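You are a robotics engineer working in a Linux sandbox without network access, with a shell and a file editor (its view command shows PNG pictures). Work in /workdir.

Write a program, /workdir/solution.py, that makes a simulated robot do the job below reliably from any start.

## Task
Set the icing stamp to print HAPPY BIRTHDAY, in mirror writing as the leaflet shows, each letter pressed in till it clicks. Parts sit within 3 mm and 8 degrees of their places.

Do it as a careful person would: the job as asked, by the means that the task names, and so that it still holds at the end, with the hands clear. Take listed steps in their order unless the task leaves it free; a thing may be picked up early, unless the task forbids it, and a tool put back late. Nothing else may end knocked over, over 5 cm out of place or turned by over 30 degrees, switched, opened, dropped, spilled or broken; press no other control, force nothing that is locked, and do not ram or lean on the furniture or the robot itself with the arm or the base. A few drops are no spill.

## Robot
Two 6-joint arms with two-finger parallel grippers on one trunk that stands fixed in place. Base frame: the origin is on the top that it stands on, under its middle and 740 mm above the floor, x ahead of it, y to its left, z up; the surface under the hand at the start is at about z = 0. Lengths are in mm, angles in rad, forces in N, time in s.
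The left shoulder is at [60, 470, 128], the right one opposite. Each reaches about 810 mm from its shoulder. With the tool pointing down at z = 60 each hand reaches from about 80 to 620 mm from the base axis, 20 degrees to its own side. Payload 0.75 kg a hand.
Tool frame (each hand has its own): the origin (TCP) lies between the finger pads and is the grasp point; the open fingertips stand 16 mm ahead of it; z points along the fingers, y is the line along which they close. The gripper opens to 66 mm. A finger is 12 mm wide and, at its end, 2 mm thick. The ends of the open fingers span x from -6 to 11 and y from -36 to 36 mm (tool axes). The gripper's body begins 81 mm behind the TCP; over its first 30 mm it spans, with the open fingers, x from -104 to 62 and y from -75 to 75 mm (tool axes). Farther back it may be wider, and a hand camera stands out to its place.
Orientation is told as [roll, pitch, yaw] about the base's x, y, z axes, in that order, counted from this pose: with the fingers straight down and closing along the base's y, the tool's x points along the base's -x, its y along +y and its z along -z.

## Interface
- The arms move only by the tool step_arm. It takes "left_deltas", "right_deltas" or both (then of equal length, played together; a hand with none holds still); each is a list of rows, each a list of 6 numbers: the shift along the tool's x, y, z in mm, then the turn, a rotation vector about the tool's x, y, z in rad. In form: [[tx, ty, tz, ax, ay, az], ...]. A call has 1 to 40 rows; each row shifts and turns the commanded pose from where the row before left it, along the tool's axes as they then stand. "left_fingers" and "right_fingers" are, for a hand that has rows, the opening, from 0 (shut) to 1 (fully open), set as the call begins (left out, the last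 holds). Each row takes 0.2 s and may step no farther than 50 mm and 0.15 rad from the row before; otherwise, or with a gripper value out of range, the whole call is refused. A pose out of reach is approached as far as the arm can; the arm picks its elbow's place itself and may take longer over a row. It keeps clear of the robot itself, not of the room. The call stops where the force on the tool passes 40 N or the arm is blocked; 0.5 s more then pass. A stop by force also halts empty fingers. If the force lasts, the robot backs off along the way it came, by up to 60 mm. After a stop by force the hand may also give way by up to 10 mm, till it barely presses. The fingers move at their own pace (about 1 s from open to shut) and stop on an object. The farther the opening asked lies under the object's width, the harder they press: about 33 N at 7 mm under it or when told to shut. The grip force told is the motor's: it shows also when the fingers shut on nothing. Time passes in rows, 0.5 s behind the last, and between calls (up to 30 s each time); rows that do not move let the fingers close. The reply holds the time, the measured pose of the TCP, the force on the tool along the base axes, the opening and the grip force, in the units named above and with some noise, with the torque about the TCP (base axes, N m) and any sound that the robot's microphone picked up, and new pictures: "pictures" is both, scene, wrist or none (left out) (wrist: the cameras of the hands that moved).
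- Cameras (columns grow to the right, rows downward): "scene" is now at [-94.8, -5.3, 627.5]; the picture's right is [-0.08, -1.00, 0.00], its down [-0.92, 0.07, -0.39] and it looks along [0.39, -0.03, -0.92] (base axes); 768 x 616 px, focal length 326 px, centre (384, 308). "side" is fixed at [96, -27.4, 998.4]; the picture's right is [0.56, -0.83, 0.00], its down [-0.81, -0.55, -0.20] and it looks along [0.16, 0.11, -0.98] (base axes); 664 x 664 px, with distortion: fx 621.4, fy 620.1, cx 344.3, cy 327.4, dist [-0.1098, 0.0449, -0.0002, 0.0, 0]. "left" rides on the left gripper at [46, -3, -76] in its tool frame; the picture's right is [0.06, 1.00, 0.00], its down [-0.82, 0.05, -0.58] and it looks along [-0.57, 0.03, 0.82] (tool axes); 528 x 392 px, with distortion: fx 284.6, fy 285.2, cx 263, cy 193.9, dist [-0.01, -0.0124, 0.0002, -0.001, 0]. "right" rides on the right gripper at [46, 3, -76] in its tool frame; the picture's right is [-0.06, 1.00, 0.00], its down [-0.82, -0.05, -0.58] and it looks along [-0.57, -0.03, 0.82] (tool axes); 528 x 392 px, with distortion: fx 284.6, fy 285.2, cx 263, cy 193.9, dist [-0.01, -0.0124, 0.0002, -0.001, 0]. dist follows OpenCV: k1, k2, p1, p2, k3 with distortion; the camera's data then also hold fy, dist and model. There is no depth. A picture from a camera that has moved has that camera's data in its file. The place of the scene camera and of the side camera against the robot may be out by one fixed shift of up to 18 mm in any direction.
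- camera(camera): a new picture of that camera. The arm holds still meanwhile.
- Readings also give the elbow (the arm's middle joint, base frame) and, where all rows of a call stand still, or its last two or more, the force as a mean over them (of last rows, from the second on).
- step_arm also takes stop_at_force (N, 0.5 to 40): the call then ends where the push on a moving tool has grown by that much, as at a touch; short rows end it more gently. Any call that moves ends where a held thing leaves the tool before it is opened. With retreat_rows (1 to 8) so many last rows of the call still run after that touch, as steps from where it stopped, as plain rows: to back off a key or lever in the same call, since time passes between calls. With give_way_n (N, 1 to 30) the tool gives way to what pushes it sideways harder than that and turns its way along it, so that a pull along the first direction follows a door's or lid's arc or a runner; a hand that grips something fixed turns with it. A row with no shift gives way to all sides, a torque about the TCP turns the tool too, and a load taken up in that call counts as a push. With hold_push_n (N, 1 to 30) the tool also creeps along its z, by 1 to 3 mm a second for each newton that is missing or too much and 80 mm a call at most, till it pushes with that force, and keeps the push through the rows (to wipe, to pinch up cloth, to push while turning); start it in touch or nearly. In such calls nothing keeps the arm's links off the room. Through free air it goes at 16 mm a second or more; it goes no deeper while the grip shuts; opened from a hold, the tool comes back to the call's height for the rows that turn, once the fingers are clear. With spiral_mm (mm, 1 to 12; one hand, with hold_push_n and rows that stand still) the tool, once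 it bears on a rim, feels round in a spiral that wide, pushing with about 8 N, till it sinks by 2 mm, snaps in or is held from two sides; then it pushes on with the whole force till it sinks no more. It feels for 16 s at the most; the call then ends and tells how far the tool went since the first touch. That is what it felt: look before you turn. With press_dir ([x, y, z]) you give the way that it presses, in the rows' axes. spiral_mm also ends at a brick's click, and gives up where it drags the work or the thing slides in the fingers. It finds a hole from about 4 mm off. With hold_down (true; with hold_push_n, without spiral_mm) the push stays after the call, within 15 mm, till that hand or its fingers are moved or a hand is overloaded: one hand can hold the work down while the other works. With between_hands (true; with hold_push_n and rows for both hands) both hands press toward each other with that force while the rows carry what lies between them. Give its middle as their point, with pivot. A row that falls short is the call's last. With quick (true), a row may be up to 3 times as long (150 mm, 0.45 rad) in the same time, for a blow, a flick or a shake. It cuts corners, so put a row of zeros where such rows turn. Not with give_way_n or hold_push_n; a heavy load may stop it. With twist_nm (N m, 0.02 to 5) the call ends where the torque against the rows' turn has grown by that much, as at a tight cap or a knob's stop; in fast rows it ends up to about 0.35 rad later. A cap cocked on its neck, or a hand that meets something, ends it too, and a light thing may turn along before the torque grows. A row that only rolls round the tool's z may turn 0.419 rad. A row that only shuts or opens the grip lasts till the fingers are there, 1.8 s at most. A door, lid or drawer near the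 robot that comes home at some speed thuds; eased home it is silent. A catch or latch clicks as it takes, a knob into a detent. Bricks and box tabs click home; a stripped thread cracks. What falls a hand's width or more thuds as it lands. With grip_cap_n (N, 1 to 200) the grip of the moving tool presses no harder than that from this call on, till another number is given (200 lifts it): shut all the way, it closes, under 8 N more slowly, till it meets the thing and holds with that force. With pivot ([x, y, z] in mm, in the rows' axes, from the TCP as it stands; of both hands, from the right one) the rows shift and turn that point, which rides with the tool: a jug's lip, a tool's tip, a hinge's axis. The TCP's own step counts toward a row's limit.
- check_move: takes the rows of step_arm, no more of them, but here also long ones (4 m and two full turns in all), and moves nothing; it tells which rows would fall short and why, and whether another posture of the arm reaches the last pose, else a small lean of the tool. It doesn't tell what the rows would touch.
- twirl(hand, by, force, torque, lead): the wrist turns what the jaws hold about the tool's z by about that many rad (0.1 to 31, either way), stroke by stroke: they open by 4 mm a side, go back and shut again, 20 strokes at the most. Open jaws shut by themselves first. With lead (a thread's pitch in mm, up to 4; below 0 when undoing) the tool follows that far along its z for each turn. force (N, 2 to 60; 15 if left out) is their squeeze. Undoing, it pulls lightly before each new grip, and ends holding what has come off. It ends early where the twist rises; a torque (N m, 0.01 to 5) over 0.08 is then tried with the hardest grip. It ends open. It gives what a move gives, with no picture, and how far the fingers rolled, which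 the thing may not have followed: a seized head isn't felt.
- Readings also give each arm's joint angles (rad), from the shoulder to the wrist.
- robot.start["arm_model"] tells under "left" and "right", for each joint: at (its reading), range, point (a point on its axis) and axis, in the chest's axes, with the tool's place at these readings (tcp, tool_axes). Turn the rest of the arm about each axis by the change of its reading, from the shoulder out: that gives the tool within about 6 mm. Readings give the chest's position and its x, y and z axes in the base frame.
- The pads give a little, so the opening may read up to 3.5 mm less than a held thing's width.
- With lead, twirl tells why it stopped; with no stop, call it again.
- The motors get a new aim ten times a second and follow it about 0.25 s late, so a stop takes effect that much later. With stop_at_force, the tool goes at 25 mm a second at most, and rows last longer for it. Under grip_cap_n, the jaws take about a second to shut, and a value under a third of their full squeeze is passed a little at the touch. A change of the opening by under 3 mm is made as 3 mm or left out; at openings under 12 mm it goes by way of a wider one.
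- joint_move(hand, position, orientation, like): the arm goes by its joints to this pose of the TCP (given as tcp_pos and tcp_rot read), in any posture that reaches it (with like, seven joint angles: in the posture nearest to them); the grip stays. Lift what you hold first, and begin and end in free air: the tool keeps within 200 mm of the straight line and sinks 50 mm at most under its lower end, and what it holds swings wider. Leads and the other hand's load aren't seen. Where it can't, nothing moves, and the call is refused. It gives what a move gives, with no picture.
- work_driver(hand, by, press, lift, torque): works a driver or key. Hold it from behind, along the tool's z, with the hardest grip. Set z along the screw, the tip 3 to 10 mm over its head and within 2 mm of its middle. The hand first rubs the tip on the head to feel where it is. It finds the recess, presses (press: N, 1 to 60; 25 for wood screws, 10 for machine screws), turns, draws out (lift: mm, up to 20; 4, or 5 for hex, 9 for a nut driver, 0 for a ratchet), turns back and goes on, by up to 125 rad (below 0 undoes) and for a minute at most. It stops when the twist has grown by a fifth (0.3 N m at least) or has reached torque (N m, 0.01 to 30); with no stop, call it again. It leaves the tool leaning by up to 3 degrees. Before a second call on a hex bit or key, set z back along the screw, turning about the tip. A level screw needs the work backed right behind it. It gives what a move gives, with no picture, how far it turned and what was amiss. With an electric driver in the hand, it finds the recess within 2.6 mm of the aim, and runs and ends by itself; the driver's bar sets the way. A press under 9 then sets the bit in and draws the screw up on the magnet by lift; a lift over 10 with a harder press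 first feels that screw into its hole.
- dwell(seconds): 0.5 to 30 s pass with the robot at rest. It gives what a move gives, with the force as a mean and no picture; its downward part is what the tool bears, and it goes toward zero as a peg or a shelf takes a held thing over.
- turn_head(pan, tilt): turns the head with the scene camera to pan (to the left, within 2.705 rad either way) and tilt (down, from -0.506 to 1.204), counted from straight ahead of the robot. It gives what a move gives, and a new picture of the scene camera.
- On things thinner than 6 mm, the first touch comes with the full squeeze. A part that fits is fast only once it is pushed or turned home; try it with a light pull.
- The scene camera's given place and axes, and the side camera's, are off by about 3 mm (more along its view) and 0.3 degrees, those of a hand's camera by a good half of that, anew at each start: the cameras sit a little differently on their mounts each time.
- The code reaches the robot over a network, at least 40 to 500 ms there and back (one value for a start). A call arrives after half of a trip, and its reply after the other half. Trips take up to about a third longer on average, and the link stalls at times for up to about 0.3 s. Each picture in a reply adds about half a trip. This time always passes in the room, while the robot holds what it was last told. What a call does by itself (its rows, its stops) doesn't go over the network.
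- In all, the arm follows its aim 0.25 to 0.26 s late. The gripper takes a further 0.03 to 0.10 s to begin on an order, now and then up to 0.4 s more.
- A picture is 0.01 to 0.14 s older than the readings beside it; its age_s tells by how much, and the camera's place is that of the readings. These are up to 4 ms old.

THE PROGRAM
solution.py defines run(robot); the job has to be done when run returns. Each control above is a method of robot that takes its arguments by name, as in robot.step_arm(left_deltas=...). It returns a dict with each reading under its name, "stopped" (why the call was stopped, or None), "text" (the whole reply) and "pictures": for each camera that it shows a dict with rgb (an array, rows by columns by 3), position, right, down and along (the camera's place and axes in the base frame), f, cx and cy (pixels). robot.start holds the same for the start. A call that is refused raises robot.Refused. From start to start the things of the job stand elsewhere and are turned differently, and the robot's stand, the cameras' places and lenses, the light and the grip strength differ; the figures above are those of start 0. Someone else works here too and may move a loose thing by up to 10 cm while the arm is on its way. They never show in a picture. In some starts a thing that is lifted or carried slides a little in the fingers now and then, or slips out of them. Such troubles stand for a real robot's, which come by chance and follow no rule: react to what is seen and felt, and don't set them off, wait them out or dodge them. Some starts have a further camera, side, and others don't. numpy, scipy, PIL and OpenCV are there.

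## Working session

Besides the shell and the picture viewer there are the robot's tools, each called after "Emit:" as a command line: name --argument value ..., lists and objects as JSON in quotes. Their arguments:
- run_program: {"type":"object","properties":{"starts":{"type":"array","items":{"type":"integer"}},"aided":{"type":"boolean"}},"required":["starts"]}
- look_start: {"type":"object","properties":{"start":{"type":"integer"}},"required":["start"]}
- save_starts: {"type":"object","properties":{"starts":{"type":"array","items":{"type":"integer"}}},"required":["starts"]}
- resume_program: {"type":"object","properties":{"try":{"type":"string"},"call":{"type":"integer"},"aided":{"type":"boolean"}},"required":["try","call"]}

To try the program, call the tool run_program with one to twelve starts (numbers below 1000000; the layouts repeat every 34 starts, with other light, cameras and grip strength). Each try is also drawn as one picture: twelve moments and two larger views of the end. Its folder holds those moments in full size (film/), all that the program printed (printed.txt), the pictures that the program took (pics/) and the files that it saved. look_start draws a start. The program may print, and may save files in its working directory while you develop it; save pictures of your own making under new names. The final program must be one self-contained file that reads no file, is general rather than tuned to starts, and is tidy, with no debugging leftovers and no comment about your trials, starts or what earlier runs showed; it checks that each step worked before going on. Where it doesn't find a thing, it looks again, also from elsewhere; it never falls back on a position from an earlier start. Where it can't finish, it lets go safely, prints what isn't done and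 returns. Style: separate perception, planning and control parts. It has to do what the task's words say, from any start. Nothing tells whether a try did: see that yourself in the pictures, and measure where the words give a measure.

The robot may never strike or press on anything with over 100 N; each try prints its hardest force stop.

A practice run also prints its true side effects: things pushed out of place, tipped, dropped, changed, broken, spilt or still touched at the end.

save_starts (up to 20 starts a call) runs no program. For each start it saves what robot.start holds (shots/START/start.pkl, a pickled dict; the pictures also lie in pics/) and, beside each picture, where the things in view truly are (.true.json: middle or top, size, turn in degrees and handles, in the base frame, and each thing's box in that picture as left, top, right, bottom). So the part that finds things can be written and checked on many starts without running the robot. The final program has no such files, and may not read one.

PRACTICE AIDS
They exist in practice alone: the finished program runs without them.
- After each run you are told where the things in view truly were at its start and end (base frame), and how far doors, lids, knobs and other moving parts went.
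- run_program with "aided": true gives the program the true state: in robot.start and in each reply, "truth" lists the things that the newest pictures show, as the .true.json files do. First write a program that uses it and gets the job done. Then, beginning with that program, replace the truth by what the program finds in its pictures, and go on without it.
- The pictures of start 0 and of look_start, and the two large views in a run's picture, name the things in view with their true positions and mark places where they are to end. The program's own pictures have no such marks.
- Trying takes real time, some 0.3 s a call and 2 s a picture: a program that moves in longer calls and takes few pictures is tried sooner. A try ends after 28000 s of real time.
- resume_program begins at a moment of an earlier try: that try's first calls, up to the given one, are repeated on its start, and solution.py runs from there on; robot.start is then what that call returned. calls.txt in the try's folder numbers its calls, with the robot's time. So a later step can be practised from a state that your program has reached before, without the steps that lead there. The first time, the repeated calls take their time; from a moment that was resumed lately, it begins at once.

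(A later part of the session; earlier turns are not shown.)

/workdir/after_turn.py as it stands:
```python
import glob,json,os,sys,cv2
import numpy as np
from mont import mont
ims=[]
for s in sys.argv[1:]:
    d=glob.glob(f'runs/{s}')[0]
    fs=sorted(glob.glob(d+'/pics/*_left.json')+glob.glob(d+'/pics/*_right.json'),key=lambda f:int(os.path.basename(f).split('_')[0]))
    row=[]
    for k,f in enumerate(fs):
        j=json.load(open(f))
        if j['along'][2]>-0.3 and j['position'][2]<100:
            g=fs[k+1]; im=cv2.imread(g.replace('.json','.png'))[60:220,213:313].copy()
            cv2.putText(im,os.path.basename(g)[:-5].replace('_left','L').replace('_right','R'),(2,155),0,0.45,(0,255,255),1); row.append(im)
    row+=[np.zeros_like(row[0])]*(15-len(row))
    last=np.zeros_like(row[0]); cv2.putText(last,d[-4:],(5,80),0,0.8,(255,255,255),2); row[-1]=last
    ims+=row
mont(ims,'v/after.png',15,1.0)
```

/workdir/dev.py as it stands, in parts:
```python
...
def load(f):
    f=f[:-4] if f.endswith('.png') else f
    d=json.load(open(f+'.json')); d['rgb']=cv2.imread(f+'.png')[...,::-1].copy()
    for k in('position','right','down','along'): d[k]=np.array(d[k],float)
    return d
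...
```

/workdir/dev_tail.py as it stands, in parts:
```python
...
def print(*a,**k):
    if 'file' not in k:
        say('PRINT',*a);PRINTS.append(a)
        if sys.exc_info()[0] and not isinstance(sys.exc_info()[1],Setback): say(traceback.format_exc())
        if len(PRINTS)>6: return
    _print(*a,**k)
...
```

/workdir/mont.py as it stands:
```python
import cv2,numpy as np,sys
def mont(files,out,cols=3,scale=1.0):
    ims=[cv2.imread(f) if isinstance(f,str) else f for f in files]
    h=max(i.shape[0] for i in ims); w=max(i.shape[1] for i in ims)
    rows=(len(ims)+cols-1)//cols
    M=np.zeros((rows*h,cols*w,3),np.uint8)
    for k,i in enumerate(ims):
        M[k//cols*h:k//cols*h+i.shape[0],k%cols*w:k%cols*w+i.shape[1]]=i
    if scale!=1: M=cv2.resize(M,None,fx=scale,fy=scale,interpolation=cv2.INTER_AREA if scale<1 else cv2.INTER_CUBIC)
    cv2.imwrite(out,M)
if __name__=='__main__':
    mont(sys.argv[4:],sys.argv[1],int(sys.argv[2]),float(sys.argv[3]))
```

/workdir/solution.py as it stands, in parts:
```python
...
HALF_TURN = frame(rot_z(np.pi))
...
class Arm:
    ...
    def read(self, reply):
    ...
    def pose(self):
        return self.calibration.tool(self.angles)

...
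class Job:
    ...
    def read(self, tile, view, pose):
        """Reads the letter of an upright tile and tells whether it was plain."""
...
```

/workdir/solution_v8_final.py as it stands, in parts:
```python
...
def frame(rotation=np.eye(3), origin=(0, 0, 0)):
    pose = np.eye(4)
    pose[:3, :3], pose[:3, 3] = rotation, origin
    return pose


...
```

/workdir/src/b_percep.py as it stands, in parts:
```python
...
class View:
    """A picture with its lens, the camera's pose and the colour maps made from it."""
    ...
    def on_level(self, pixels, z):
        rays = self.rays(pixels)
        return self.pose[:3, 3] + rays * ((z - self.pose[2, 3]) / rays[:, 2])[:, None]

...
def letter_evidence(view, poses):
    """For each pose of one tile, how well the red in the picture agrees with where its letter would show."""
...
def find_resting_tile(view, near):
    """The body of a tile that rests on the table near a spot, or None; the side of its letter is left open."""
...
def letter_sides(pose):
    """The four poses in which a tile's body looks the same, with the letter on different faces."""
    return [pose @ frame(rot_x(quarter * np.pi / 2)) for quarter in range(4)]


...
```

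```bash
cd /workdir && python after_turn.py 036_start3080 036_start3081 036_start3090 036_start3093 036_start3086 035_start1027 035_start3065 035_start3074; for s in 036_start3080 036_start3081 036_start3090 036_start3093 035_start1027 035_start3065 035_start3074; do echo == $s; cat runs/$s/printed.txt; done; sed -n 1112,1170p solution.py; sed -n 1835,2073p solution.py
```

```text
== 036_start3080
Setback: a tile is not where it was.
Done: every letter of HAPPY BIRTHDAY has clicked into its socket.
== 036_start3081
Setback: no tile is to be made out at [485. 173.].
Done: every letter of HAPPY BIRTHDAY has clicked into its socket.
== 036_start3090
Setback: a tile is not where it was.
Setback: no tile is to be made out at [138. 147.].
Done: every letter of HAPPY BIRTHDAY has clicked into its socket.
== 036_start3093
Setback: no tile is to be made out at [528. 266.].
Done: every letter of HAPPY BIRTHDAY has clicked into its socket.
== 035_start1027
Setback: a tile is not where it was.
Setback: no tile is to be made out at [342. 203.].
Setback: the fingers have not closed on the tile alone.
Done: every letter of HAPPY BIRTHDAY has clicked into its socket.
== 035_start3065
Setback: the stamp has been moved.
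Done: every letter of HAPPY BIRTHDAY has clicked into its socket.
== 035_start3074
Setback: no tile is to be made out at [357. 179.].
Setback: the fingers have not closed on the tile alone.
Setback: no tile is to be made out at [110. 326.].
Setback: no tile is to be made out at [343. 331.].
Done: every letter of HAPPY BIRTHDAY has clicked into its socket.
class Tile:
    """What is known of a loose tile: first its spot, after a close look its pose, then its letter.

    `level` is the height of what it lies on: the table, or the stamp if it has fallen there.
    """
    spot: np.ndarray
    level: float = 0.0
    pose: np.ndarray = None
    letter: str = None
    head: tuple = (0.0, 0.0, 0.0)
    viewpoints: list = field(default_factory=list)
    moves: int = 0
    setbacks: int = 0

    def forget(self):
        self.pose = self.letter = None

    def put(self, pose):
        self.pose, self.spot, self.head = pose, pose[:2, 3].copy(), pose[:3, 1]

    def as_before(self, pose):
        """A pose or its half turn, whichever leaves the head where it was; H and I do not show it."""
        return pose if pose[:3, 1] @ self.head >= 0 else pose @ HALF_TURN

    def in_turn(self, options):
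        """Options, starting further down the list the more often this tile has given trouble."""
        first = self.setbacks // 2 % max(len(options), 1)
        return options[first:] + options[:first]

    @property
    def rise(self):
        """How far over its middle the tile has to be held, where it has sunk between the stamp's rims."""
        return max(self.level + 7 - self.pose[2, 3], 0)

    @property
    def solid(self):
        if self.pose is None:
            return pillar(*self.spot, 18, self.level + 23)
        return Solid(self.pose @ frame(origin=LETTER_HEIGHT / 2 * Z), TILE_HALF + 1 + LETTER_HEIGHT / 2 * Z)


@dataclass
class Workplace:
    """What is known of the table; `doubt` is how far the furniture may be from where it is thought.

    `stray_head` is the way that an H or I faced when it was last lost track of.
    """
    stamp: np.ndarray = None
    leaflet: np.ndarray = None
    neighbour: np.ndarray = None
    doubt: float = 20.0
    stray_head: tuple = (0.0, 0.0, 0.0)
    tiles: list = field(default_factory=list)
    seated: list = field(default_factory=list)
    blanks: list = field(default_factory=list)

    def furniture(self):
        if self.neighbour is None:
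            return ROBOT_SOLIDS + UNSEEN_SOLIDS
            if fit is None and body is None and count == 2:
                break
            if fit is None:
                continue
            body, tile.spot = fit.pose, fit.pose[:2, 3]
            if self.workplace.has_twin(tile):
                return self.workplace.tiles.remove(tile)
            self.workplace.note_tiles(view, close=True)
            evidence += letter_evidence(view, letter_sides(body))
            second, first = np.sort(evidence)[-2:]
            if count == 4 or (first > second + 3 and (first > 1 or count == 3)):
                pose = letter_sides(body)[evidence.argmax()]
                if not is_upright(pose):
                    return tile.put(levelled(tile.as_before(pose)))
                if self.read(tile, view, pose):
                    return None
        if body is None:
            self.workplace.tiles.remove(tile)
            self.workplace.blanks.append(tile.spot)
        raise Setback(f"no tile is to be made out at {tile.spot.round()}")

    def read(self, tile, view, pose):
        """Reads the letter of an upright tile and tells whether it was plain."""
        if not any(tile.head):
            tile.head = self.workplace.stray_head
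        reading = read_letter(view, tile.as_before(pose))
        if reading is not None:
            tile.letter = reading[0]
            tile.put(levelled(reading[1]))
        return reading is not None

    # ---- Handling tiles
    def take(self, tile, grip):
        """Takes a tile and lifts it clear."""
        arm = self.use(grip.side)
        arm.opening = grip.opening
        arm.go(backed(tile.pose @ grip.hold, Tactics.HOVER), self.workplace.room())
        fit = fit_tile(arm.look(), tile.pose, RESTING, 12)
        if fit is None:
            raise Setback("a tile is not where it was")
        tile.put(fit.pose if tile.level else levelled(fit.pose))
        goal = shifted(tile.pose, np.clip(fit.pose[2, 3] - tile.pose[2, 3], -2.5, 2.5) * Z) @ grip.hold
        arm.settle(backed(goal, 20), 1.5)
        arm.settle(goal, 1.5, tries=2)
        arm.set_fingers(0)
        if not (12 < arm.width < 2 * (MOUTH[0] + WALL) if tile.level else grip.fits(arm.width)):
            arm.set_fingers(grip.opening)
            raise Setback("the fingers have not closed on the tile alone")
        self.held = tile, grip
        arm.travel(line(arm.pose, backed(goal, Tactics.HOVER)))
        if tile.level and fit_stamp_nearby(arm.look(), self.workplace.stamp, self.workplace.seated) is None:
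            arm.travel(line(arm.pose, backed(goal, 3)))
            arm.set_fingers(grip.opening)
            raise Setback("the stamp has come along with a tile")
        return arm

    def put_down(self, place):
        tile, grip = self.held
        arm, goal = self.use(grip.side), place @ grip.hold
        arm.go(backed(goal, Tactics.HOVER), self.workplace.room(tile))
        arm.settle(backed(goal, 18), 2.0, tries=3)
        arm.settle(goal, 2.0, tries=1)
        if not arm.laden:
            raise Setback("a tile has slipped from the fingers")
        arm.set_fingers(grip.opening)
        self.held = None
        tile.put(levelled(place))
        if tile.level or not grip.is_square:
            tile.forget()
        tile.level = 0.0
        arm.travel(line(arm.pose, backed(goal, Tactics.HOVER)))

    def carry(self, tile, move):
        """Takes a tile and puts it down as planned; if that stands it up, reads its letter."""
        arm = self.take(tile, move.grip)
        self.put_down(move.place)
        if tile.pose is not None and is_upright(tile.pose):
            view = arm.look()
            fit = fit_tile(view, tile.pose, RESTING, 8)
            if fit is None or not self.read(tile, view, fit.pose):
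                tile.forget()

    def fetch(self, index):
        """A tile that stands ready for a socket and the grip for it, or None if no tile is left to try."""
        while tile := self.workplace.candidate(TEXT[index]):
            self.current = tile
            if tile.pose is None:
                (self.inspect_stamp if tile.level else self.inspect)(tile)
                continue
            grip = self.tactics.setting_grip(tile, index) if tile.letter else None
            if grip is not None:
                return tile, grip
            move = self.tactics.move(tile, index if tile.letter else None)
            tile.moves += 1
            if move is None:
                tile.setbacks += 3
            else:
                tile.setbacks += tile.moves > 4
                self.carry(tile, move)
        self.current = None
        return None

    # ---- Setting tiles
    def sight_stamp(self, view):
        stamp = fit_stamp_nearby(view, self.workplace.stamp, self.workplace.seated)
        if stamp is None:
            raise Setback("the stamp is not where it was")
        self.workplace.stamp = laid_flat(stamp)
        return stamp

    def sight_socket(self, arm, hold, index):
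        """One look that tells how the tile sits in the fingers and where the stamp is."""
        view = arm.look()
        tile = fit_held_tile(view, arm.pose @ inverse(hold), TEXT[index], arm.pose[:3, :3])
        if tile is None:
            raise Setback("the tile is not to be seen in the fingers")
        if shows_other_letter(view, tile.pose, TEXT[index]):
            raise Setback("the tile in the fingers is not the right one, or not the right way round")
        return inverse(tile.pose) @ arm.pose, self.sight_stamp(view.without(apply(tile.pose, corners(*tile_box(1.5)))))

    def line_up(self, arm, hold, index):
        """Brings the held tile just over its socket; returns its hold and the tool's pose once it is seated."""
        for lift, play, tries in ((self.DEPTH + 8, 1.5, 6), (self.DEPTH + 3, 0.7, 8)):
            hold, stamp = self.sight_socket(arm, hold, index)
            if apply(hold, TIP)[2] + TILE_HALF[2] < self.DEPTH + 1 or hold[2, 2] > -0.8:
                raise Setback("the tile has slid too far in the fingers")
            goal = stamp @ socket_pose(index, lift) @ hold
            if arm.planner.link_clearance(goal, Room(self.workplace.furniture()), Planner.TRAVEL_SLACK) < -10:
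                raise Setback("there is no room for the arm, the way the tile is held")
            arm.settle(goal, play, tries=tries)
        return hold, stamp @ socket_pose(index) @ hold

    def push_home(self, arm, hold, seat):
        """Lowers a lined-up tile and presses it; tells whether it clicked."""
        clicks = arm.clicks
        with suppress(Setback):
            for lift in (self.DEPTH + 0.5, self.DEPTH - 2, 0):
                arm.advance(shifted(seat, lift * Z))
            for force, most in self.PRESSES:
                if arm.clicks > clicks or not -3 < arm.pose[2, 3] - seat[2, 3] < most:
                    break
                if arm.press(apply(inverse(hold), -TILE_HALF * Z), force) > 4:
                    break
        return arm.clicks > clicks

    def insert(self, tile, grip, index):
        workplace, hold = self.workplace, grip.hold
        arm = self.take(tile, grip)
        arm.go(workplace.stamp @ socket_pose(index, self.DEPTH + 26) @ hold, workplace.room(tile))
        for _ in range(4):
            hold, seat = self.line_up(arm, hold, index)
            if self.push_home(arm, hold, seat):
                break
            arm.rise(25)
        else:
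            raise Setback("the tile does not go into its socket")
        self.current = self.held = None
        workplace.tiles.remove(tile)
        workplace.seated.append(index)
        arm.set_fingers(USUAL_OPENING)
        arm.rise(35)
        view = arm.look()
        if shows_other_letter(view, self.sight_stamp(view) @ socket_pose(index), TEXT[index]):
            self.faults[index] = "does not read right"

    def set_letter(self, index):
        while (fetched := self.fetch(index)) is None:
            if not self.search():
                self.faults[index] = "has no tile that could be found and taken"
                return
        self.insert(*fetched, index)
        self.searches = 0

    # ---- The whole job
    def let_go(self):
        """Puts a tile that is still in the fingers on a free spot."""
        if self.held is None:
            return
        tile, grip = self.held
        arm = self.arms[grip.side]
        arm.set_fingers(0)
        if arm.laden:
            move = self.tactics.placing(tile, grip, 0.0, None)
            self.put_down(shifted(tile.pose, Z) if move is None else move.place)
        else:
            arm.set_fingers(USUAL_OPENING)
            self.workplace.suspect_stamp()
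        self.held = None

    def recover(self):
        """After a setback: looks the table over, frees the hands and doubts the tile that was being handled."""
        tile = self.current
        self.survey()
        self.let_go()
        if tile is not None:
            if tile.letter in REVERSIBLE:
                self.workplace.stray_head = tile.head
            tile.setbacks += 1
            tile.forget()
        self.current = None

    def carry_on(self):
        if self.ready:
            self.recover()
        else:
            self.prepare()
        for index in range(len(TEXT)):
            if index not in self.workplace.seated and index not in self.faults:
                self.set_letter(index)

    def attempt(self, step, *arguments):
        """Runs a step and tells whether it went through."""
        try:
            step(*arguments)
        except (Setback, self.robot.Refused, ValueError, cv2.error) as trouble:
            print(f"Setback: {trouble}.")
            return False
        return True

    def work(self):
        for _ in range(self.MOST_SETBACKS):
            if self.attempt(self.carry_on) or sum(arm.stops for arm in self.arms.values()) >= self.MOST_STOPS:
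                break
        for _ in range(3):
            self.attempt(self.let_go)
        for side in ("right", "left"):
            self.attempt(self.park, side)
        self.report()

    def report(self):
        faults = {index: "is not set" for index in range(len(TEXT)) if index not in self.workplace.seated} | self.faults
        for index in sorted(faults):
            print(f"Not done: letter {index + 1}, {TEXT[index]}, {faults[index]}.")
        if not faults:
            print("Done: every letter of HAPPY BIRTHDAY has clicked into its socket.")


def run(robot):
    Job(robot).work()
```

View /workdir/v/after.png

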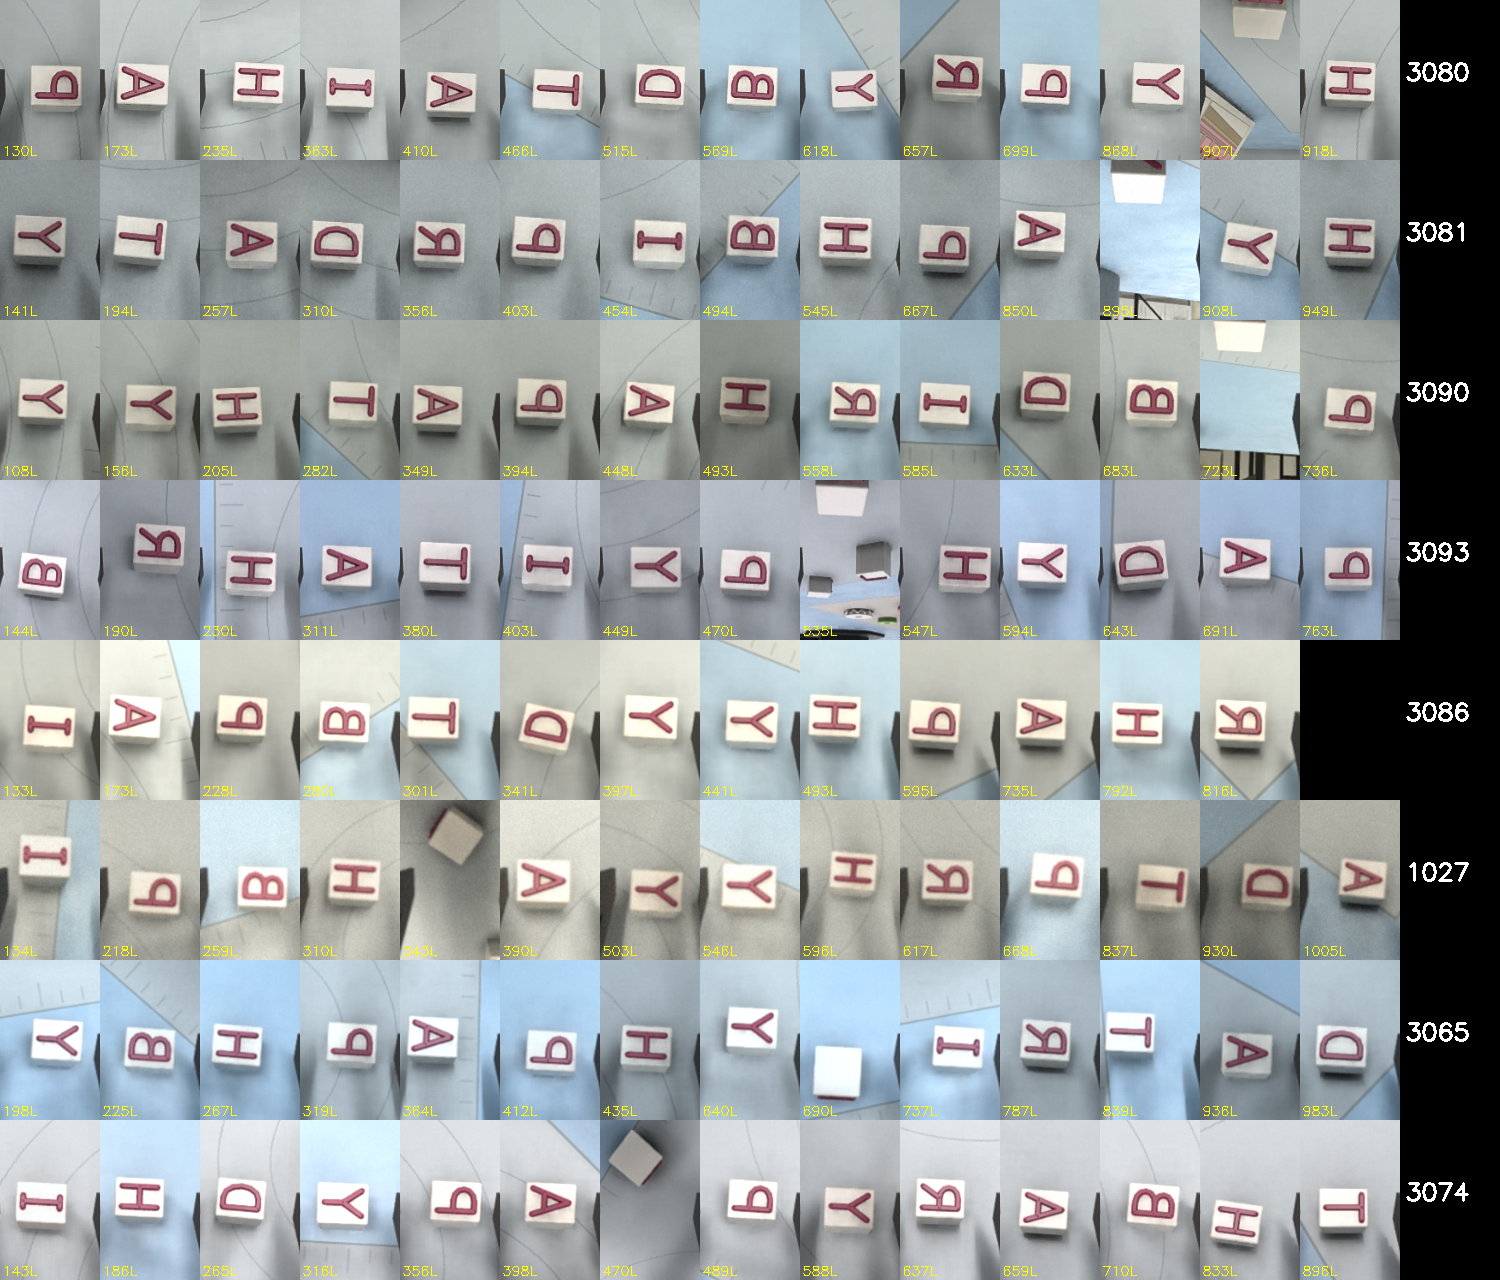

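```bash
cd /workdir && cat > v86.py <<'E'
import glob,os,cv2,json,numpy as np
from mont import mont
d='runs/036_start3086'
fs=sorted(glob.glob(d+'/pics/*.png'),key=lambda f:int(os.path.basename(f).split('_')[0]))
print([os.path.basename(f)[:-4] for f in fs if 'scene' in f])
ims=[]
for f in fs:
    n=int(os.path.basename(f).split('_')[0])
    if n>=480 and 'scene' not in f:
        im=cv2.imread(f)[20:300,140:390].copy(); cv2.putText(im,os.path.basename(f)[:-4],(2,270),0,0.7,(0,255,255),2); ims.append(im)
print(len(ims))
mont(ims,'v/h86.png',11,0.62)
E
python v86.py; sed -n 845,885p solution.py; sed -n 1812,1836p solution.py; grep -n "REVERSIBLE" solution.py
```

```text
['000_scene', '006_scene', '007_scene', '084_scene', '751_scene']
72
            part = np.clip((points - a) @ (b - a) / ((b - a) @ (b - a)), 0, 1)
            gap = np.minimum(gap, np.linalg.norm(points - a - part[..., None] * (b - a), axis=2))
    return np.clip((STROKE_RADIUS - gap) / 0.9 + 0.6, 0, 1).astype(np.float32)


def read_letter(view, pose):
    """The letter on a tile's face and the tile's pose with its head toward +y, or None if it is not plain."""
    xs, ys = np.arange(-8.5, 8.6, 0.25), np.arange(-10.5, 10.6, 0.25)
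    face = ground_grid(xs, ys, TILE_HALF[2] + LETTER_HEIGHT / 2)
    scores = {}
    for turned in (False, True):
        ink = sample(view.redness, view.project(apply(pose @ HALF_TURN if turned else pose, face)))
        for letter in FONT:
            if not (turned and letter in REVERSIBLE):
                match = cv2.matchTemplate(ink, glyph(letter, xs[6:-6], ys[6:-6]), cv2.TM_CCOEFF_NORMED)
                scores[letter, turned] = float(match.max())
    first, second = sorted(scores, key=scores.get, reverse=True)[:2]
    if scores[first] < 0.7 or scores[first] - scores[second] < 0.03:
        return None
    return first[0], pose @ HALF_TURN if first[1] else pose


def fit_held_tile(view, guess, letter, axes):
    """Fits the tile between the fingers, starting from where its letter shows, or gives None.

    It may have turned about the line of the grip, but that can be told only where its side is in view.
    """
    xs, ys, top = np.arange(-14, 14.1, 0.25), np.arange(-11, 11.1, 0.25), TILE_HALF[2] + LETTER_HEIGHT / 2
    face = view.project(apply(guess, ground_grid(xs, ys, top)))
    match = cv2.matchTemplate(sample(view.redness, face), glyph(letter, xs[28:-28], ys[8:-8]), cv2.TM_CCOEFF_NORMED)
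    _, score, _, (column, row) = cv2.minMaxLoc(match)
    start = slid(view, guess, face[row + 36, column + 28] - view.project(apply(guess, top * Z)))
    pitch = 6 if abs(unit(apply(inverse(start), view.pose[:3, 3]))[0]) > 0.3 else 1
    spread = [1.5 * DEG, pitch * DEG, 1.5 * DEG, 3, 0.5, 2]
    fit = fit_pose(view, start, lambda pose: [tile_edges(view, pose)], spread, (4, 3, 2.5, 2, 1.5), axes)
    return fit if score > 0.7 and fit.share > 0.55 else None


def shows_other_letter(view, pose, letter):
    """Whether a tile plainly bears another letter, or this one upside down."""
    reading = read_letter(view, pose)
            look = self.look_from(self.tactics.viewpoints(tile.spot, tile.viewpoints[-3:], tile.level, **stance))
            if look is None:
                return
            tile.viewpoints.append(look[0].pose)
            yield look[1]

    def inspect_stamp(self, tile):
        """Finds the pose of a tile that may have fallen on the stamp; strikes it off if there is none."""
        stamp, seated, views = self.workplace.stamp, self.workplace.seated, []
        for view in self.looks_at(tile, away=85.0, lean=18 * DEG):
            seen = fit_stamp_nearby(view, stamp, seated)
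            if seen is not None:
                views.append(View(view.picture, stamp @ inverse(seen) @ view.pose))
        if not views:
            raise Setback("the stamp is not where it was")
        pose = find_fallen_tile(views, stamp, seated)
        return self.workplace.tiles.remove(tile) if pose is None else tile.put(pose)

    def inspect(self, tile):
        """Finds a tile's pose and the side of its letter; reads the letter if it is on top."""
        body, evidence = None, np.zeros(4)
        for count, view in enumerate(self.looks_at(tile), 1):
            fit = find_resting_tile(view, tile.spot) if body is None else fit_tile(view, body, RESTING, 8)
            if fit is None and body is None and count == 2:
                break
124:REVERSIBLE = ("H", "I")
858:            if not (turned and letter in REVERSIBLE):
2030:            if tile.letter in REVERSIBLE:
```

View /workdir/v/h86.png

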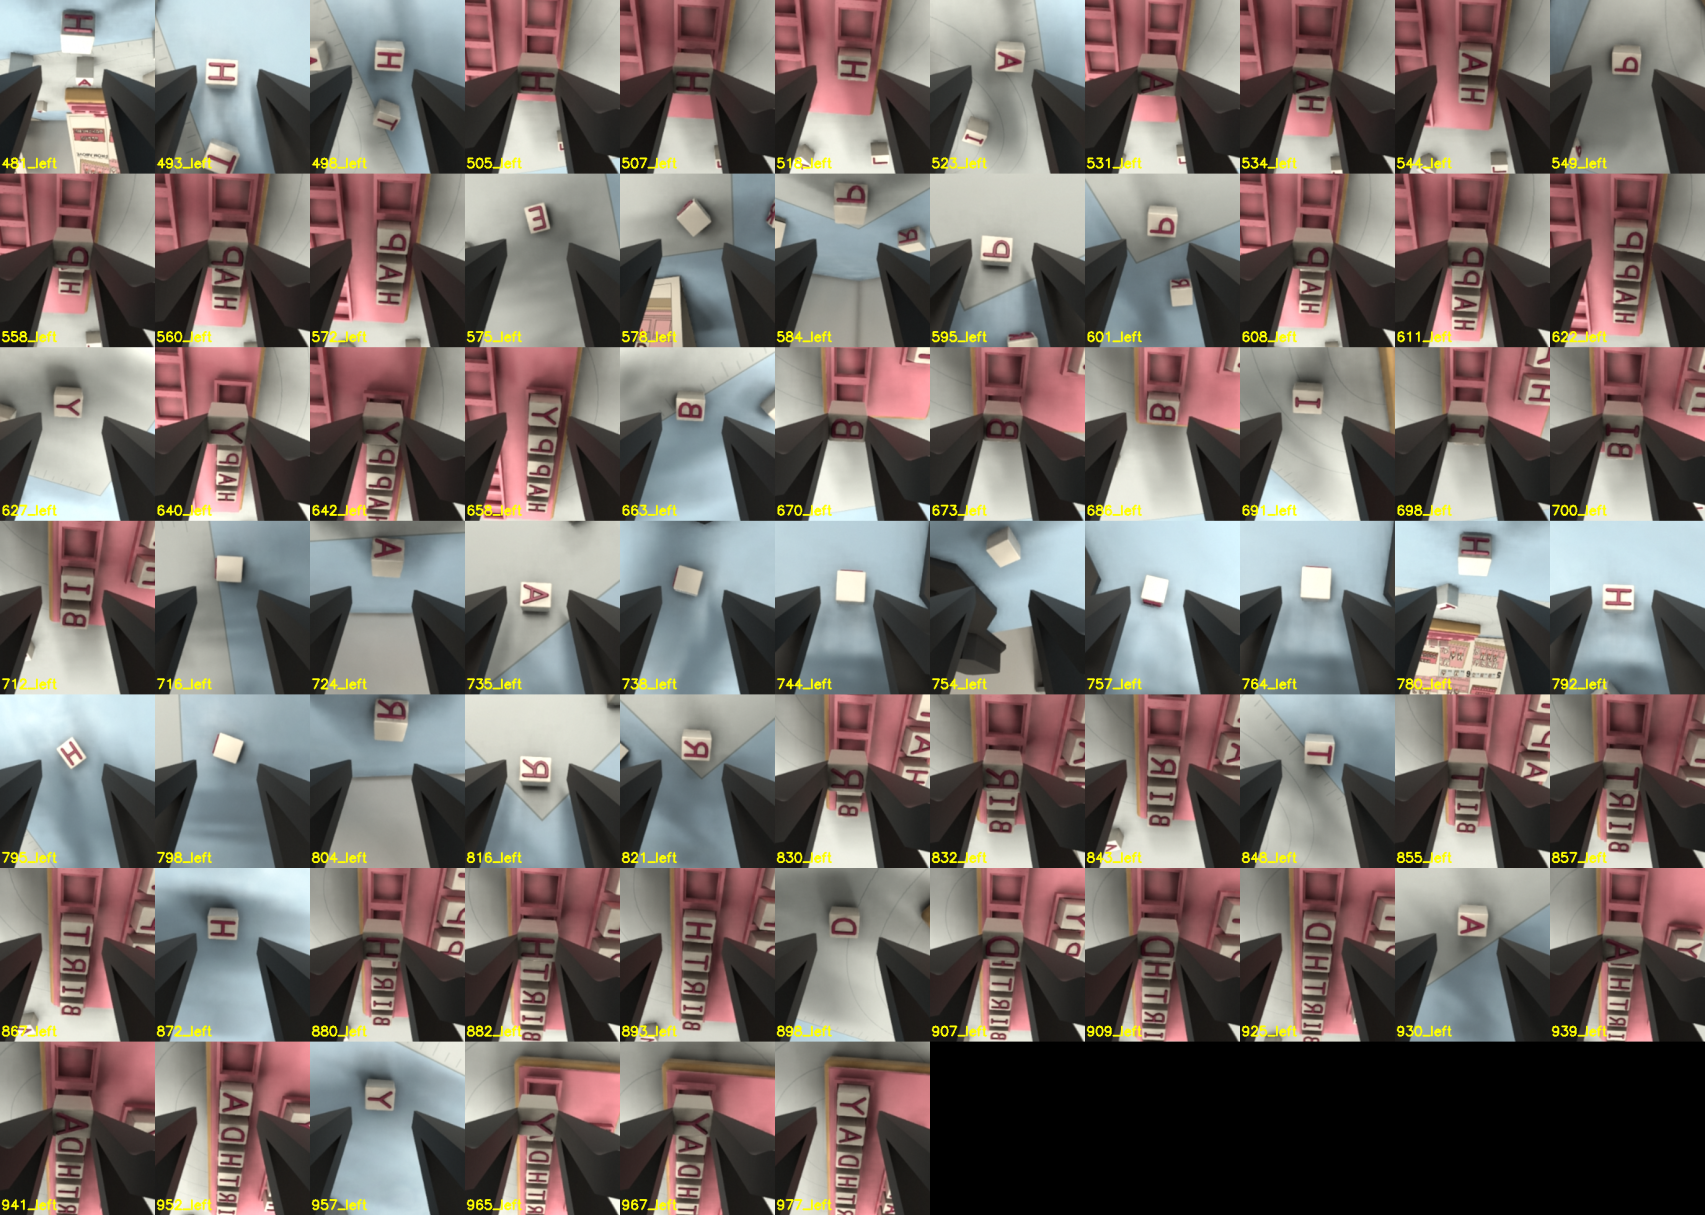

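```bash
cd /workdir && cat lib.py | head -40; grep -n "^def letter_sides" -A16 solution.py; grep -n "^def find_resting_tile" -A22 solution.py; grep -n "^class View" -A30 solution.py; sed -n 690,720p runs/036_start3086/calls.txt; cat runs/036_start3086/pics/744_left.json
```

```text
import glob as _g
for _f in sorted(_g.glob('/workdir/src/*.py')): exec(compile(open(_f).read(),_f,'exec'))
import pickle,json,glob,sys,time
from mont import mont
np.set_printoptions(linewidth=200,suppress=True,precision=2)
def tool_of(r,h): return frame(Rotation.from_euler('xyz',r[h+'_tcp_rot']).as_matrix()@TOOL_DOWN,r[h+'_tcp_pos'])
def draw_tile(v,pose,size=22,out=160,txt='',im=None,edges=None):
    c=v.project(pose[:3,3]);s=out/(2*size*v.scale_at(pose[:3,3]))
    M=np.array([[s,0,out/2-s*c[0]],[0,s,out/2-s*c[1]]]);im=cv2.warpAffine(v.rgb[...,::-1].astype(np.uint8),M,(out,out),flags=cv2.INTER_CUBIC)
    f=lambda P:((v.project(apply(pose,P))-c)*s+out/2).round().astype(int)
    for e in edges or [tile_edges(v,pose)]:
        for p in f(e.points): cv2.circle(im,tuple(map(int,p)),1,(0,200,0),-1)
    a,b=f(np.array([[0,0,10],[0,0,18.]]));cv2.line(im,tuple(map(int,a)),tuple(map(int,b)),(255,0,0),1)
    cv2.putText(im,txt,(2,12),0,.42,(0,0,0),1);return im

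def load_log(d):
    L=pickle.load(open(f'runs/{d}/log.pkl','rb'))
    files=[f for f in sorted(glob.glob(f'runs/{d}/pics/*.png'),key=lambda f:int(f.split('/')[-1].split('_')[0])) if not f.split('/')[-1].startswith('000') and (f.endswith('left.png') or f.endswith('right.png'))]
    for l,f in zip(L,files): l['file']=f
    if len(files)!=len(L): print('count',len(files),len(L))
    return {l['call']:l for l in L}
def view_of(l):
    p=dict(l['pic']);p['rgb']=cv2.imread(l['file'])[...,::-1].copy();return View(p,l['pose']@l['mount'])
def scene_pics(d):
    out=[]
    for f in sorted(glob.glob(f'runs/{d}/pics/*_scene.json'),key=lambda f:int(f.split('/')[-1].split('_')[0]))[1:]:
        p=json.load(open(f));p['rgb']=cv2.imread(f[:-4]+'png')[...,::-1].copy();out.append(p)
    return out
834:def letter_sides(pose):
835-    """The four poses in which a tile's body looks the same, with the letter on different faces."""
836-    return [pose @ frame(rot_x(quarter * np.pi / 2)) for quarter in range(4)]
837-
838-
839-def glyph(letter, xs, ys):
840-    """A mirrored letter as seen from above."""
841-    points = ground_grid(-xs, ys, 0)[..., :2]
842-    gap = np.full(points.shape[:2], np.inf)
843-    for stroke in FONT[letter]:
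844-        for a, b in zip(np.array(stroke[:-1]), np.array(stroke[1:])):
845-            part = np.clip((points - a) @ (b - a) / ((b - a) @ (b - a)), 0, 1)
846-            gap = np.minimum(gap, np.linalg.norm(points - a - part[..., None] * (b - a), axis=2))
847-    return np.clip((STROKE_RADIUS - gap) / 0.9 + 0.6, 0, 1).astype(np.float32)
848-
849-
850-def read_letter(view, pose):
760:def find_resting_tile(view, near):
761-    """The body of a tile that rests on the table near a spot, or None; the side of its letter is left open."""
762-    def merit(fit):
763-        usual = abs(fit.pose[2, 0]) > 0.5 or letter_evidence(view, [fit.pose])[0] > 20
764-        return tile_contrast(view, fit.pose) + 0.5 * fit.share + 0.1 * usual
765-
766-    trials = []
767-    for rest, yaws in ((rot_y(-np.pi / 2), np.arange(0, 90, 6)), (np.eye(3), np.arange(0, 180, 6))):
768-        poses = [frame(rot_z(yaw) @ rest, (*near, rest_height(rest))) for yaw in yaws * DEG]
769-        trials += likeliest_poses(view, poses, 17, 2)
770-    fits = [fit_tile(view, pose, [DEG, DEG, 0.2, 9, 9, 1.0], 1) for pose in trials]
771-    return max(filter(None, fits), key=merit, default=None)
772-
773-
774-def confirmed_spot(view, spot):
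775-    """The middle of the tile that a close view plainly shows near a spot, clear of the fingers; or None."""
776-    if view.shows([*spot, 14] + ring(22) @ [X, Y]).mean() < 0.9:
777-        return None
778-    fit = find_resting_tile(view, spot)
779-    plain = fit and fit.share > 0.75 and view.shows(apply(fit.pose, corners(*tile_box()))).all()
780-    return fit.pose[:2, 3] if plain else None
781-
782-
302:class View:
303-    """A picture with its lens, the camera's pose and the colour maps made from it."""
304-
305-    def __init__(self, picture, pose):
306-        self.picture, self.pose = picture, pose
307-        self.rgb = blur(np.asarray(picture["rgb"], np.float32), 0.6)
308-        self.focal = np.array([picture["f"], picture.get("fy", picture["f"])], float)
309-        self.centre = np.array([picture["cx"], picture["cy"]], float)
310-        self.dist = np.array(picture.get("dist", [0] * 5), float)
311-
312-    def project(self, points):
313-        local = (np.asarray(points) - self.pose[:3, 3]) @ self.pose[:3, :3]
314-        depth = np.maximum(local[..., 2], 0.05 * np.hypot(local[..., 0], local[..., 1]) + 1e-3)
315-        x, y = local[..., 0] / depth, local[..., 1] / depth
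316-        r2 = np.minimum(x * x + y * y, 2.5)
317-        k1, k2, p1, p2, k3 = self.dist
318-        gain = 1 + r2 * (k1 + r2 * (k2 + r2 * k3))
319-        bent = [x * gain + 2 * p1 * x * y + p2 * (r2 + 2 * x * x), y * gain + 2 * p2 * x * y + p1 * (r2 + 2 * y * y)]
320-        return np.stack(bent, -1) * self.focal + self.centre
321-
322-    def rays(self, pixels):
323-        matrix = np.array([[self.focal[0], 0, self.centre[0]], [0, self.focal[1], self.centre[1]], [0, 0, 1]])
324-        flat = cv2.undistortPoints(np.asarray(pixels, float).reshape(-1, 1, 2), matrix, self.dist)[:, 0]
325-        return unit(np.c_[flat, np.ones(len(flat))] @ self.pose[:3, :3].T)
326-
327-    def on_level(self, pixels, z):
328-        rays = self.rays(pixels)
329-        return self.pose[:3, 3] + rays * ((z - self.pose[2, 3]) / rays[:, 2])[:, None]
330-
331-    def without(self, *things):
332-        """This view with some things blacked out, each given by points that span it."""
690 1164.8 s step_arm
691 1166.3 s step_arm
692 1167.8 s step_arm
693 1169.9 s step_arm
694 1172.0 s step_arm
695 1172.2 s check_move
696 1176.5 s step_arm
697 1177.7 s turn_head
698 1178.5 s check_move
699 1185.7 s step_arm
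700 1186.6 s step_arm
701 1187.3 s check_move
702 1193.4 s step_arm
703 1194.3 s step_arm
704 1194.8 s check_move
705 1195.0 s check_move
706 1195.3 s check_move
707 1195.5 s check_move
708 1204.3 s step_arm
709 1205.5 s step_arm
710 1206.4 s step_arm
711 1207.8 s step_arm
712 1209.3 s step_arm
713 1211.4 s step_arm
714 1212.6 s step_arm
715 1212.8 s check_move
716 1215.9 s step_arm
717 1217.4 s step_arm
718 1218.9 s step_arm
719 1220.8 s step_arm
720 1222.1 s step_arm
{"position": [142.1, 306.1, 147.1], "right": [-0.2919, 0.9562, -0.021], "down": [0.9548, 0.2901, -0.0646], "along": [-0.0557, -0.0389, -0.9977], "f": 284.6, "cx": 263.0, "cy": 193.9, "fy": 285.2, "dist": [-0.01, -0.0124, 0.0002, -0.001, 0], "model": "radial", "age_s": 0.048}
```

```bash
cd /workdir && cat > v86b.py <<'E'
from lib import *
d='runs/036_start3086/pics/'
ims=[]
for n,px in ((738,(250,118)),(744,(263,125)),(754,(258,62)),(757,(252,132)),(764,(262,120))):
    p=json.load(open(d+f'{n}_left.json')); p['rgb']=cv2.imread(d+f'{n}_left.png')[...,::-1].copy()
    v=View(p,frame(np.array([p['right'],p['down'],p['along']]).T,p['position']))
    near=v.on_level([px],14)[0][:2]
    f=find_resting_tile(v,near)
    if f is None: print(n,None); continue
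    S=letter_sides(f.pose); e=letter_evidence(v,S); q=S[int(np.argmax(e))]
    print(n,q[:3,3].round(1),'letter dir',np.degrees(np.arctan2(q[1,2],q[0,2])).round(),'x up',q[2,0].round(2),'evid',np.round(e,1))
    ims.append(cv2.imread(d+f'{n}_left.png'))
for n in ('084','751'):
    ims.append(cv2.resize(cv2.imread(d+f'{n}_scene.png')[280:476,130:394],(528,392),interpolation=cv2.INTER_CUBIC))
mont(ims,'v/h86b.png',4,0.8)
E
python v86b.py
```

```text
738 [ 80.3 307.2   9.1] letter dir -168.0 x up 1.0 evid [ 10.3 -11.9 -12.6  -8.2]
744 [108.3 291.9  12.4] letter dir -137.0 x up -0.05 evid [-54.1  -7.4   0.   -7.6]
754 [ 91.  300.8  13.7] letter dir -166.0 x up 1.0 evid [ -2.5 -25.8 -37.8  -5.4]
757 [ 85.6 343.7   6.8] letter dir -167.0 x up 1.0 evid [ 59.8 -11.9  -7.   -8. ]
764 [104.2 293.5  15.7] letter dir 62.0 x up 0.03 evid [-49.3  -7.6   0.   -9. ]
```

View /workdir/v/h86b.png

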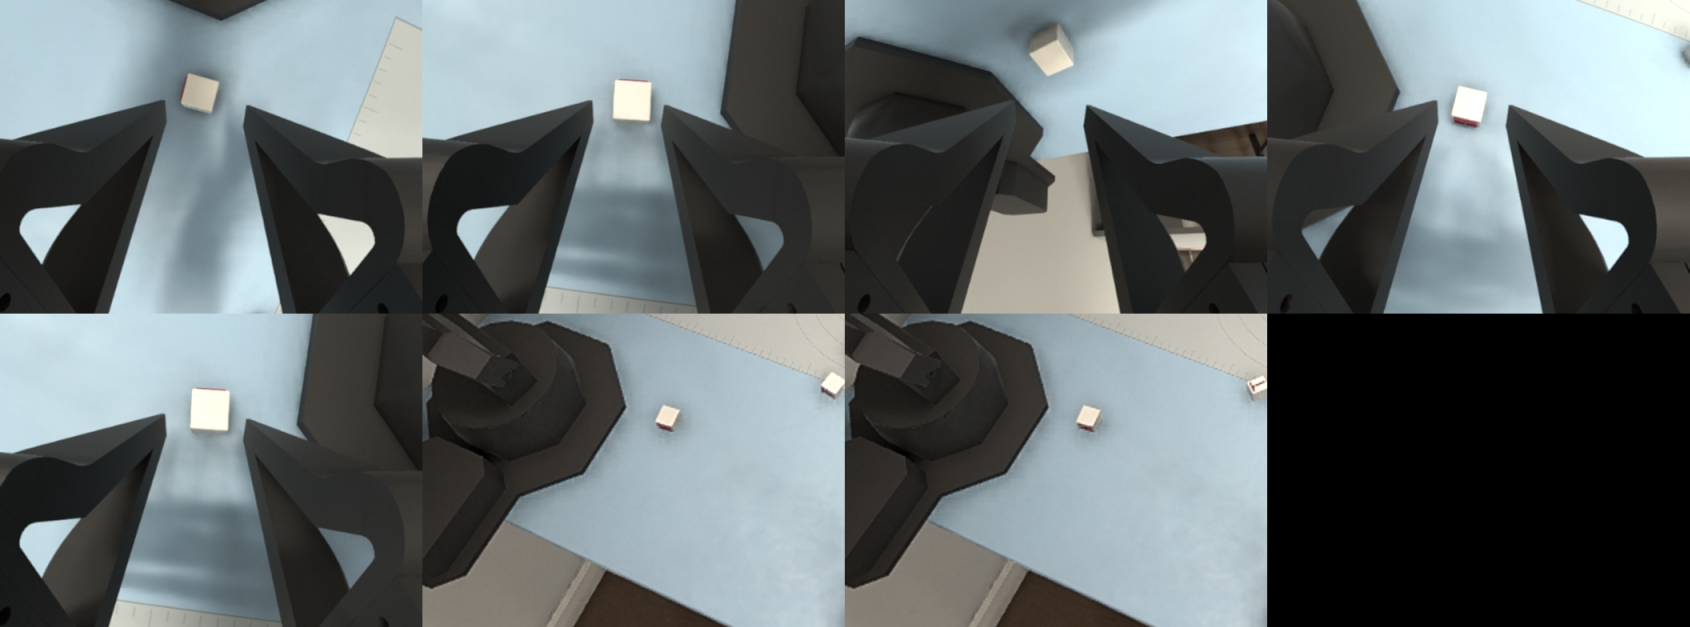

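```bash
cd /workdir && grep -n "^class Grip" -A42 solution.py; grep -n "TILE_HALF =" solution.py; grep -n "^def levelled" -A14 solution.py; grep -n "as_before" -r src; python - <<'E'
import cv2,numpy as np
for n in (744,764,724,498):
    im=cv2.imread(f'/workdir/runs/036_start3086/pics/{n}_left.png').astype(int).sum(2)
    row=im[146]; dark=np.where(row<330)[0]
    l=dark[dark<263].max(); r=dark[dark>263].min(); print(n,'gap px',r-l)
E
```

```text
1218:class Grip:
1219-    """A way to take a tile: the arm, the tool's pose in the tile's frame and the opening beforehand."""
1220-    side: str
1221-    hold: np.ndarray
1222-    opening: float
1223-    spare: float
1224-
1225-    @property
1226-    def is_square(self):
1227-        return abs(self.hold[:3, 1]).max() > 0.99
1228-
1229-    def fits(self, width):
1230-        """Whether fingers shut to this width hold the tile; in a skew hold it may swing square."""
1231-        expected = grip_width(self.hold)
1232-        return (expected if self.is_square else 2 * TILE_HALF.min()) - 3.5 < width < expected + 1.5
1233-
1234-
1235-@dataclass
1236-class Move:
1237-    """A grip, and the pose in which the tile is let go."""
1238-    grip: Grip
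1239-    place: np.ndarray
1240-
1241-
1242-def grip_width(hold):
1243-    return 2 * float(abs(hold[:3, 1]) @ (TILE_HALF + LETTER_HEIGHT / 2 * Z))
1244-
1245-
1246-def hold_toward(pose, toward, tilt, rise=0.0):
1247-    return inverse(pose) @ hand_at(pose[:3, 3] + rise * Z, heading(toward), tilt)
1248-
1249-
1250-def facings(pose):
1251-    """The ways in which a hand can face for its fingers to close along a level axis of a tile."""
1252-    return [sign * np.cross(axis, Z) for axis in pose[:3, :3].T if abs(axis[2]) < 0.6 for sign in (1, -1)]
1253-
1254-
1255-class Tactics:
1256-    """Chooses where to look from, how to take a tile and where to put it.
1257-
1258-    A lying tile is taken with the hand leaning over its letter and set down with the hand leaning
1259-    the other way, which stands it up. Where there is no room for that, it is first put elsewhere.
1260-    `can_reach(side, pose, room, play)` has the last word on each pose at which a tile is taken or left.
102:TILE_HALF = np.array([8.0, 10.0, 10.0])
236:def levelled(pose, level=0.0):
237-    """A tile's pose once it has come to rest on the face that is nearest to the bottom."""
238-    axis = abs(pose[2, :3]).argmax()
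239-    up = pose[:3, axis] * np.sign(pose[2, axis])
240-    rotation = from_rotvec(unit(np.cross(up, Z)) * np.arccos(min(up[2], 1))) @ pose[:3, :3]
241-    return frame(rotation, (*pose[:2, 3], level + rest_height(rotation)))
242-
243-
244-def laid_flat(pose):
245-    return frame(rot_z(heading(pose[:3, 0])), (*pose[:2, 3], 0))
246-
247-
248-def is_upright(pose):
249-    return pose[2, 2] > 0.8
250-
src/g_job.py:179:                    return tile.put(levelled(tile.as_before(pose)))
src/g_job.py:191:        reading = read_letter(view, tile.as_before(pose))
src/d_plan.py:186:    def as_before(self, pose):
744 gap px 88
764 gap px 99
724 gap px 99
498 gap px 2
```

```bash
cd /workdir && cp solution.py solution_v9_final.py && cp -r src src_v9 && python - <<'E'
p='src/d_plan.py'; s=open(p).read()
old='''        """A pose or its half turn, whichever leaves the head where it was; H and I do not show it."""
        return pose if pose[:3, 1] @ self.head >= 0 else pose @ HALF_TURN
'''
new='''        """A pose, or its half turn if that plainly leaves the head where it was; H and I do not show it."""
        return pose @ HALF_TURN if pose[:3, 1] @ self.head < -0.2 else pose
'''
assert old in s; open(p,'w').write(s.replace(old,new))
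E
python build.py; diff solution_v9_final.py solution.py; python -c "import solution; print('ok')"; awk 'length>120' solution.py | wc -l; md5sum solution.py; ls runs | sed 's/.*start//' | sort -n | uniq | tr '\n' ' '
```

```text
1133,1134c1133,1134
<         """A pose or its half turn, whichever leaves the head where it was; H and I do not show it."""
<         return pose if pose[:3, 1] @ self.head >= 0 else pose @ HALF_TURN
---
>         """A pose, or its half turn if that plainly leaves the head where it was; H and I do not show it."""
>         return pose @ HALF_TURN if pose[:3, 1] @ self.head < -0.2 else pose
ok
0
25c7b40049f511af067f18d3b1442562  solution.py
0 1 2 3 4 5 6 7 8 9 10 13 15 17 19 22 29 42 45 46 48 50 52 54 55 57 58 59 60 61 62 64 65 66 67 68 102 105 106 108 111 112 115 117 119 121 127 128 129 130 131 132 133 134 135 139 140 143 151 153 173 185 219 1020 1021 1022 1023 1024 1025 1026 1027 1028 1029 1030 1031 1032 1033 1034 1035 1036 1037 1038 1039 1040 1041 1042 1043 1044 1045 1046 1047 1048 1049 1050 1051 1052 1053 2041 2044 2047 2050 2053 2056 2059 2062 2065 2068 2071 3060 3062 3063 3065 3066 3068 3069 3071 3072 3074 3075 3076 3077 3078 3080 3081 3083 3084 3086 3087 3089 3090 3093 
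```

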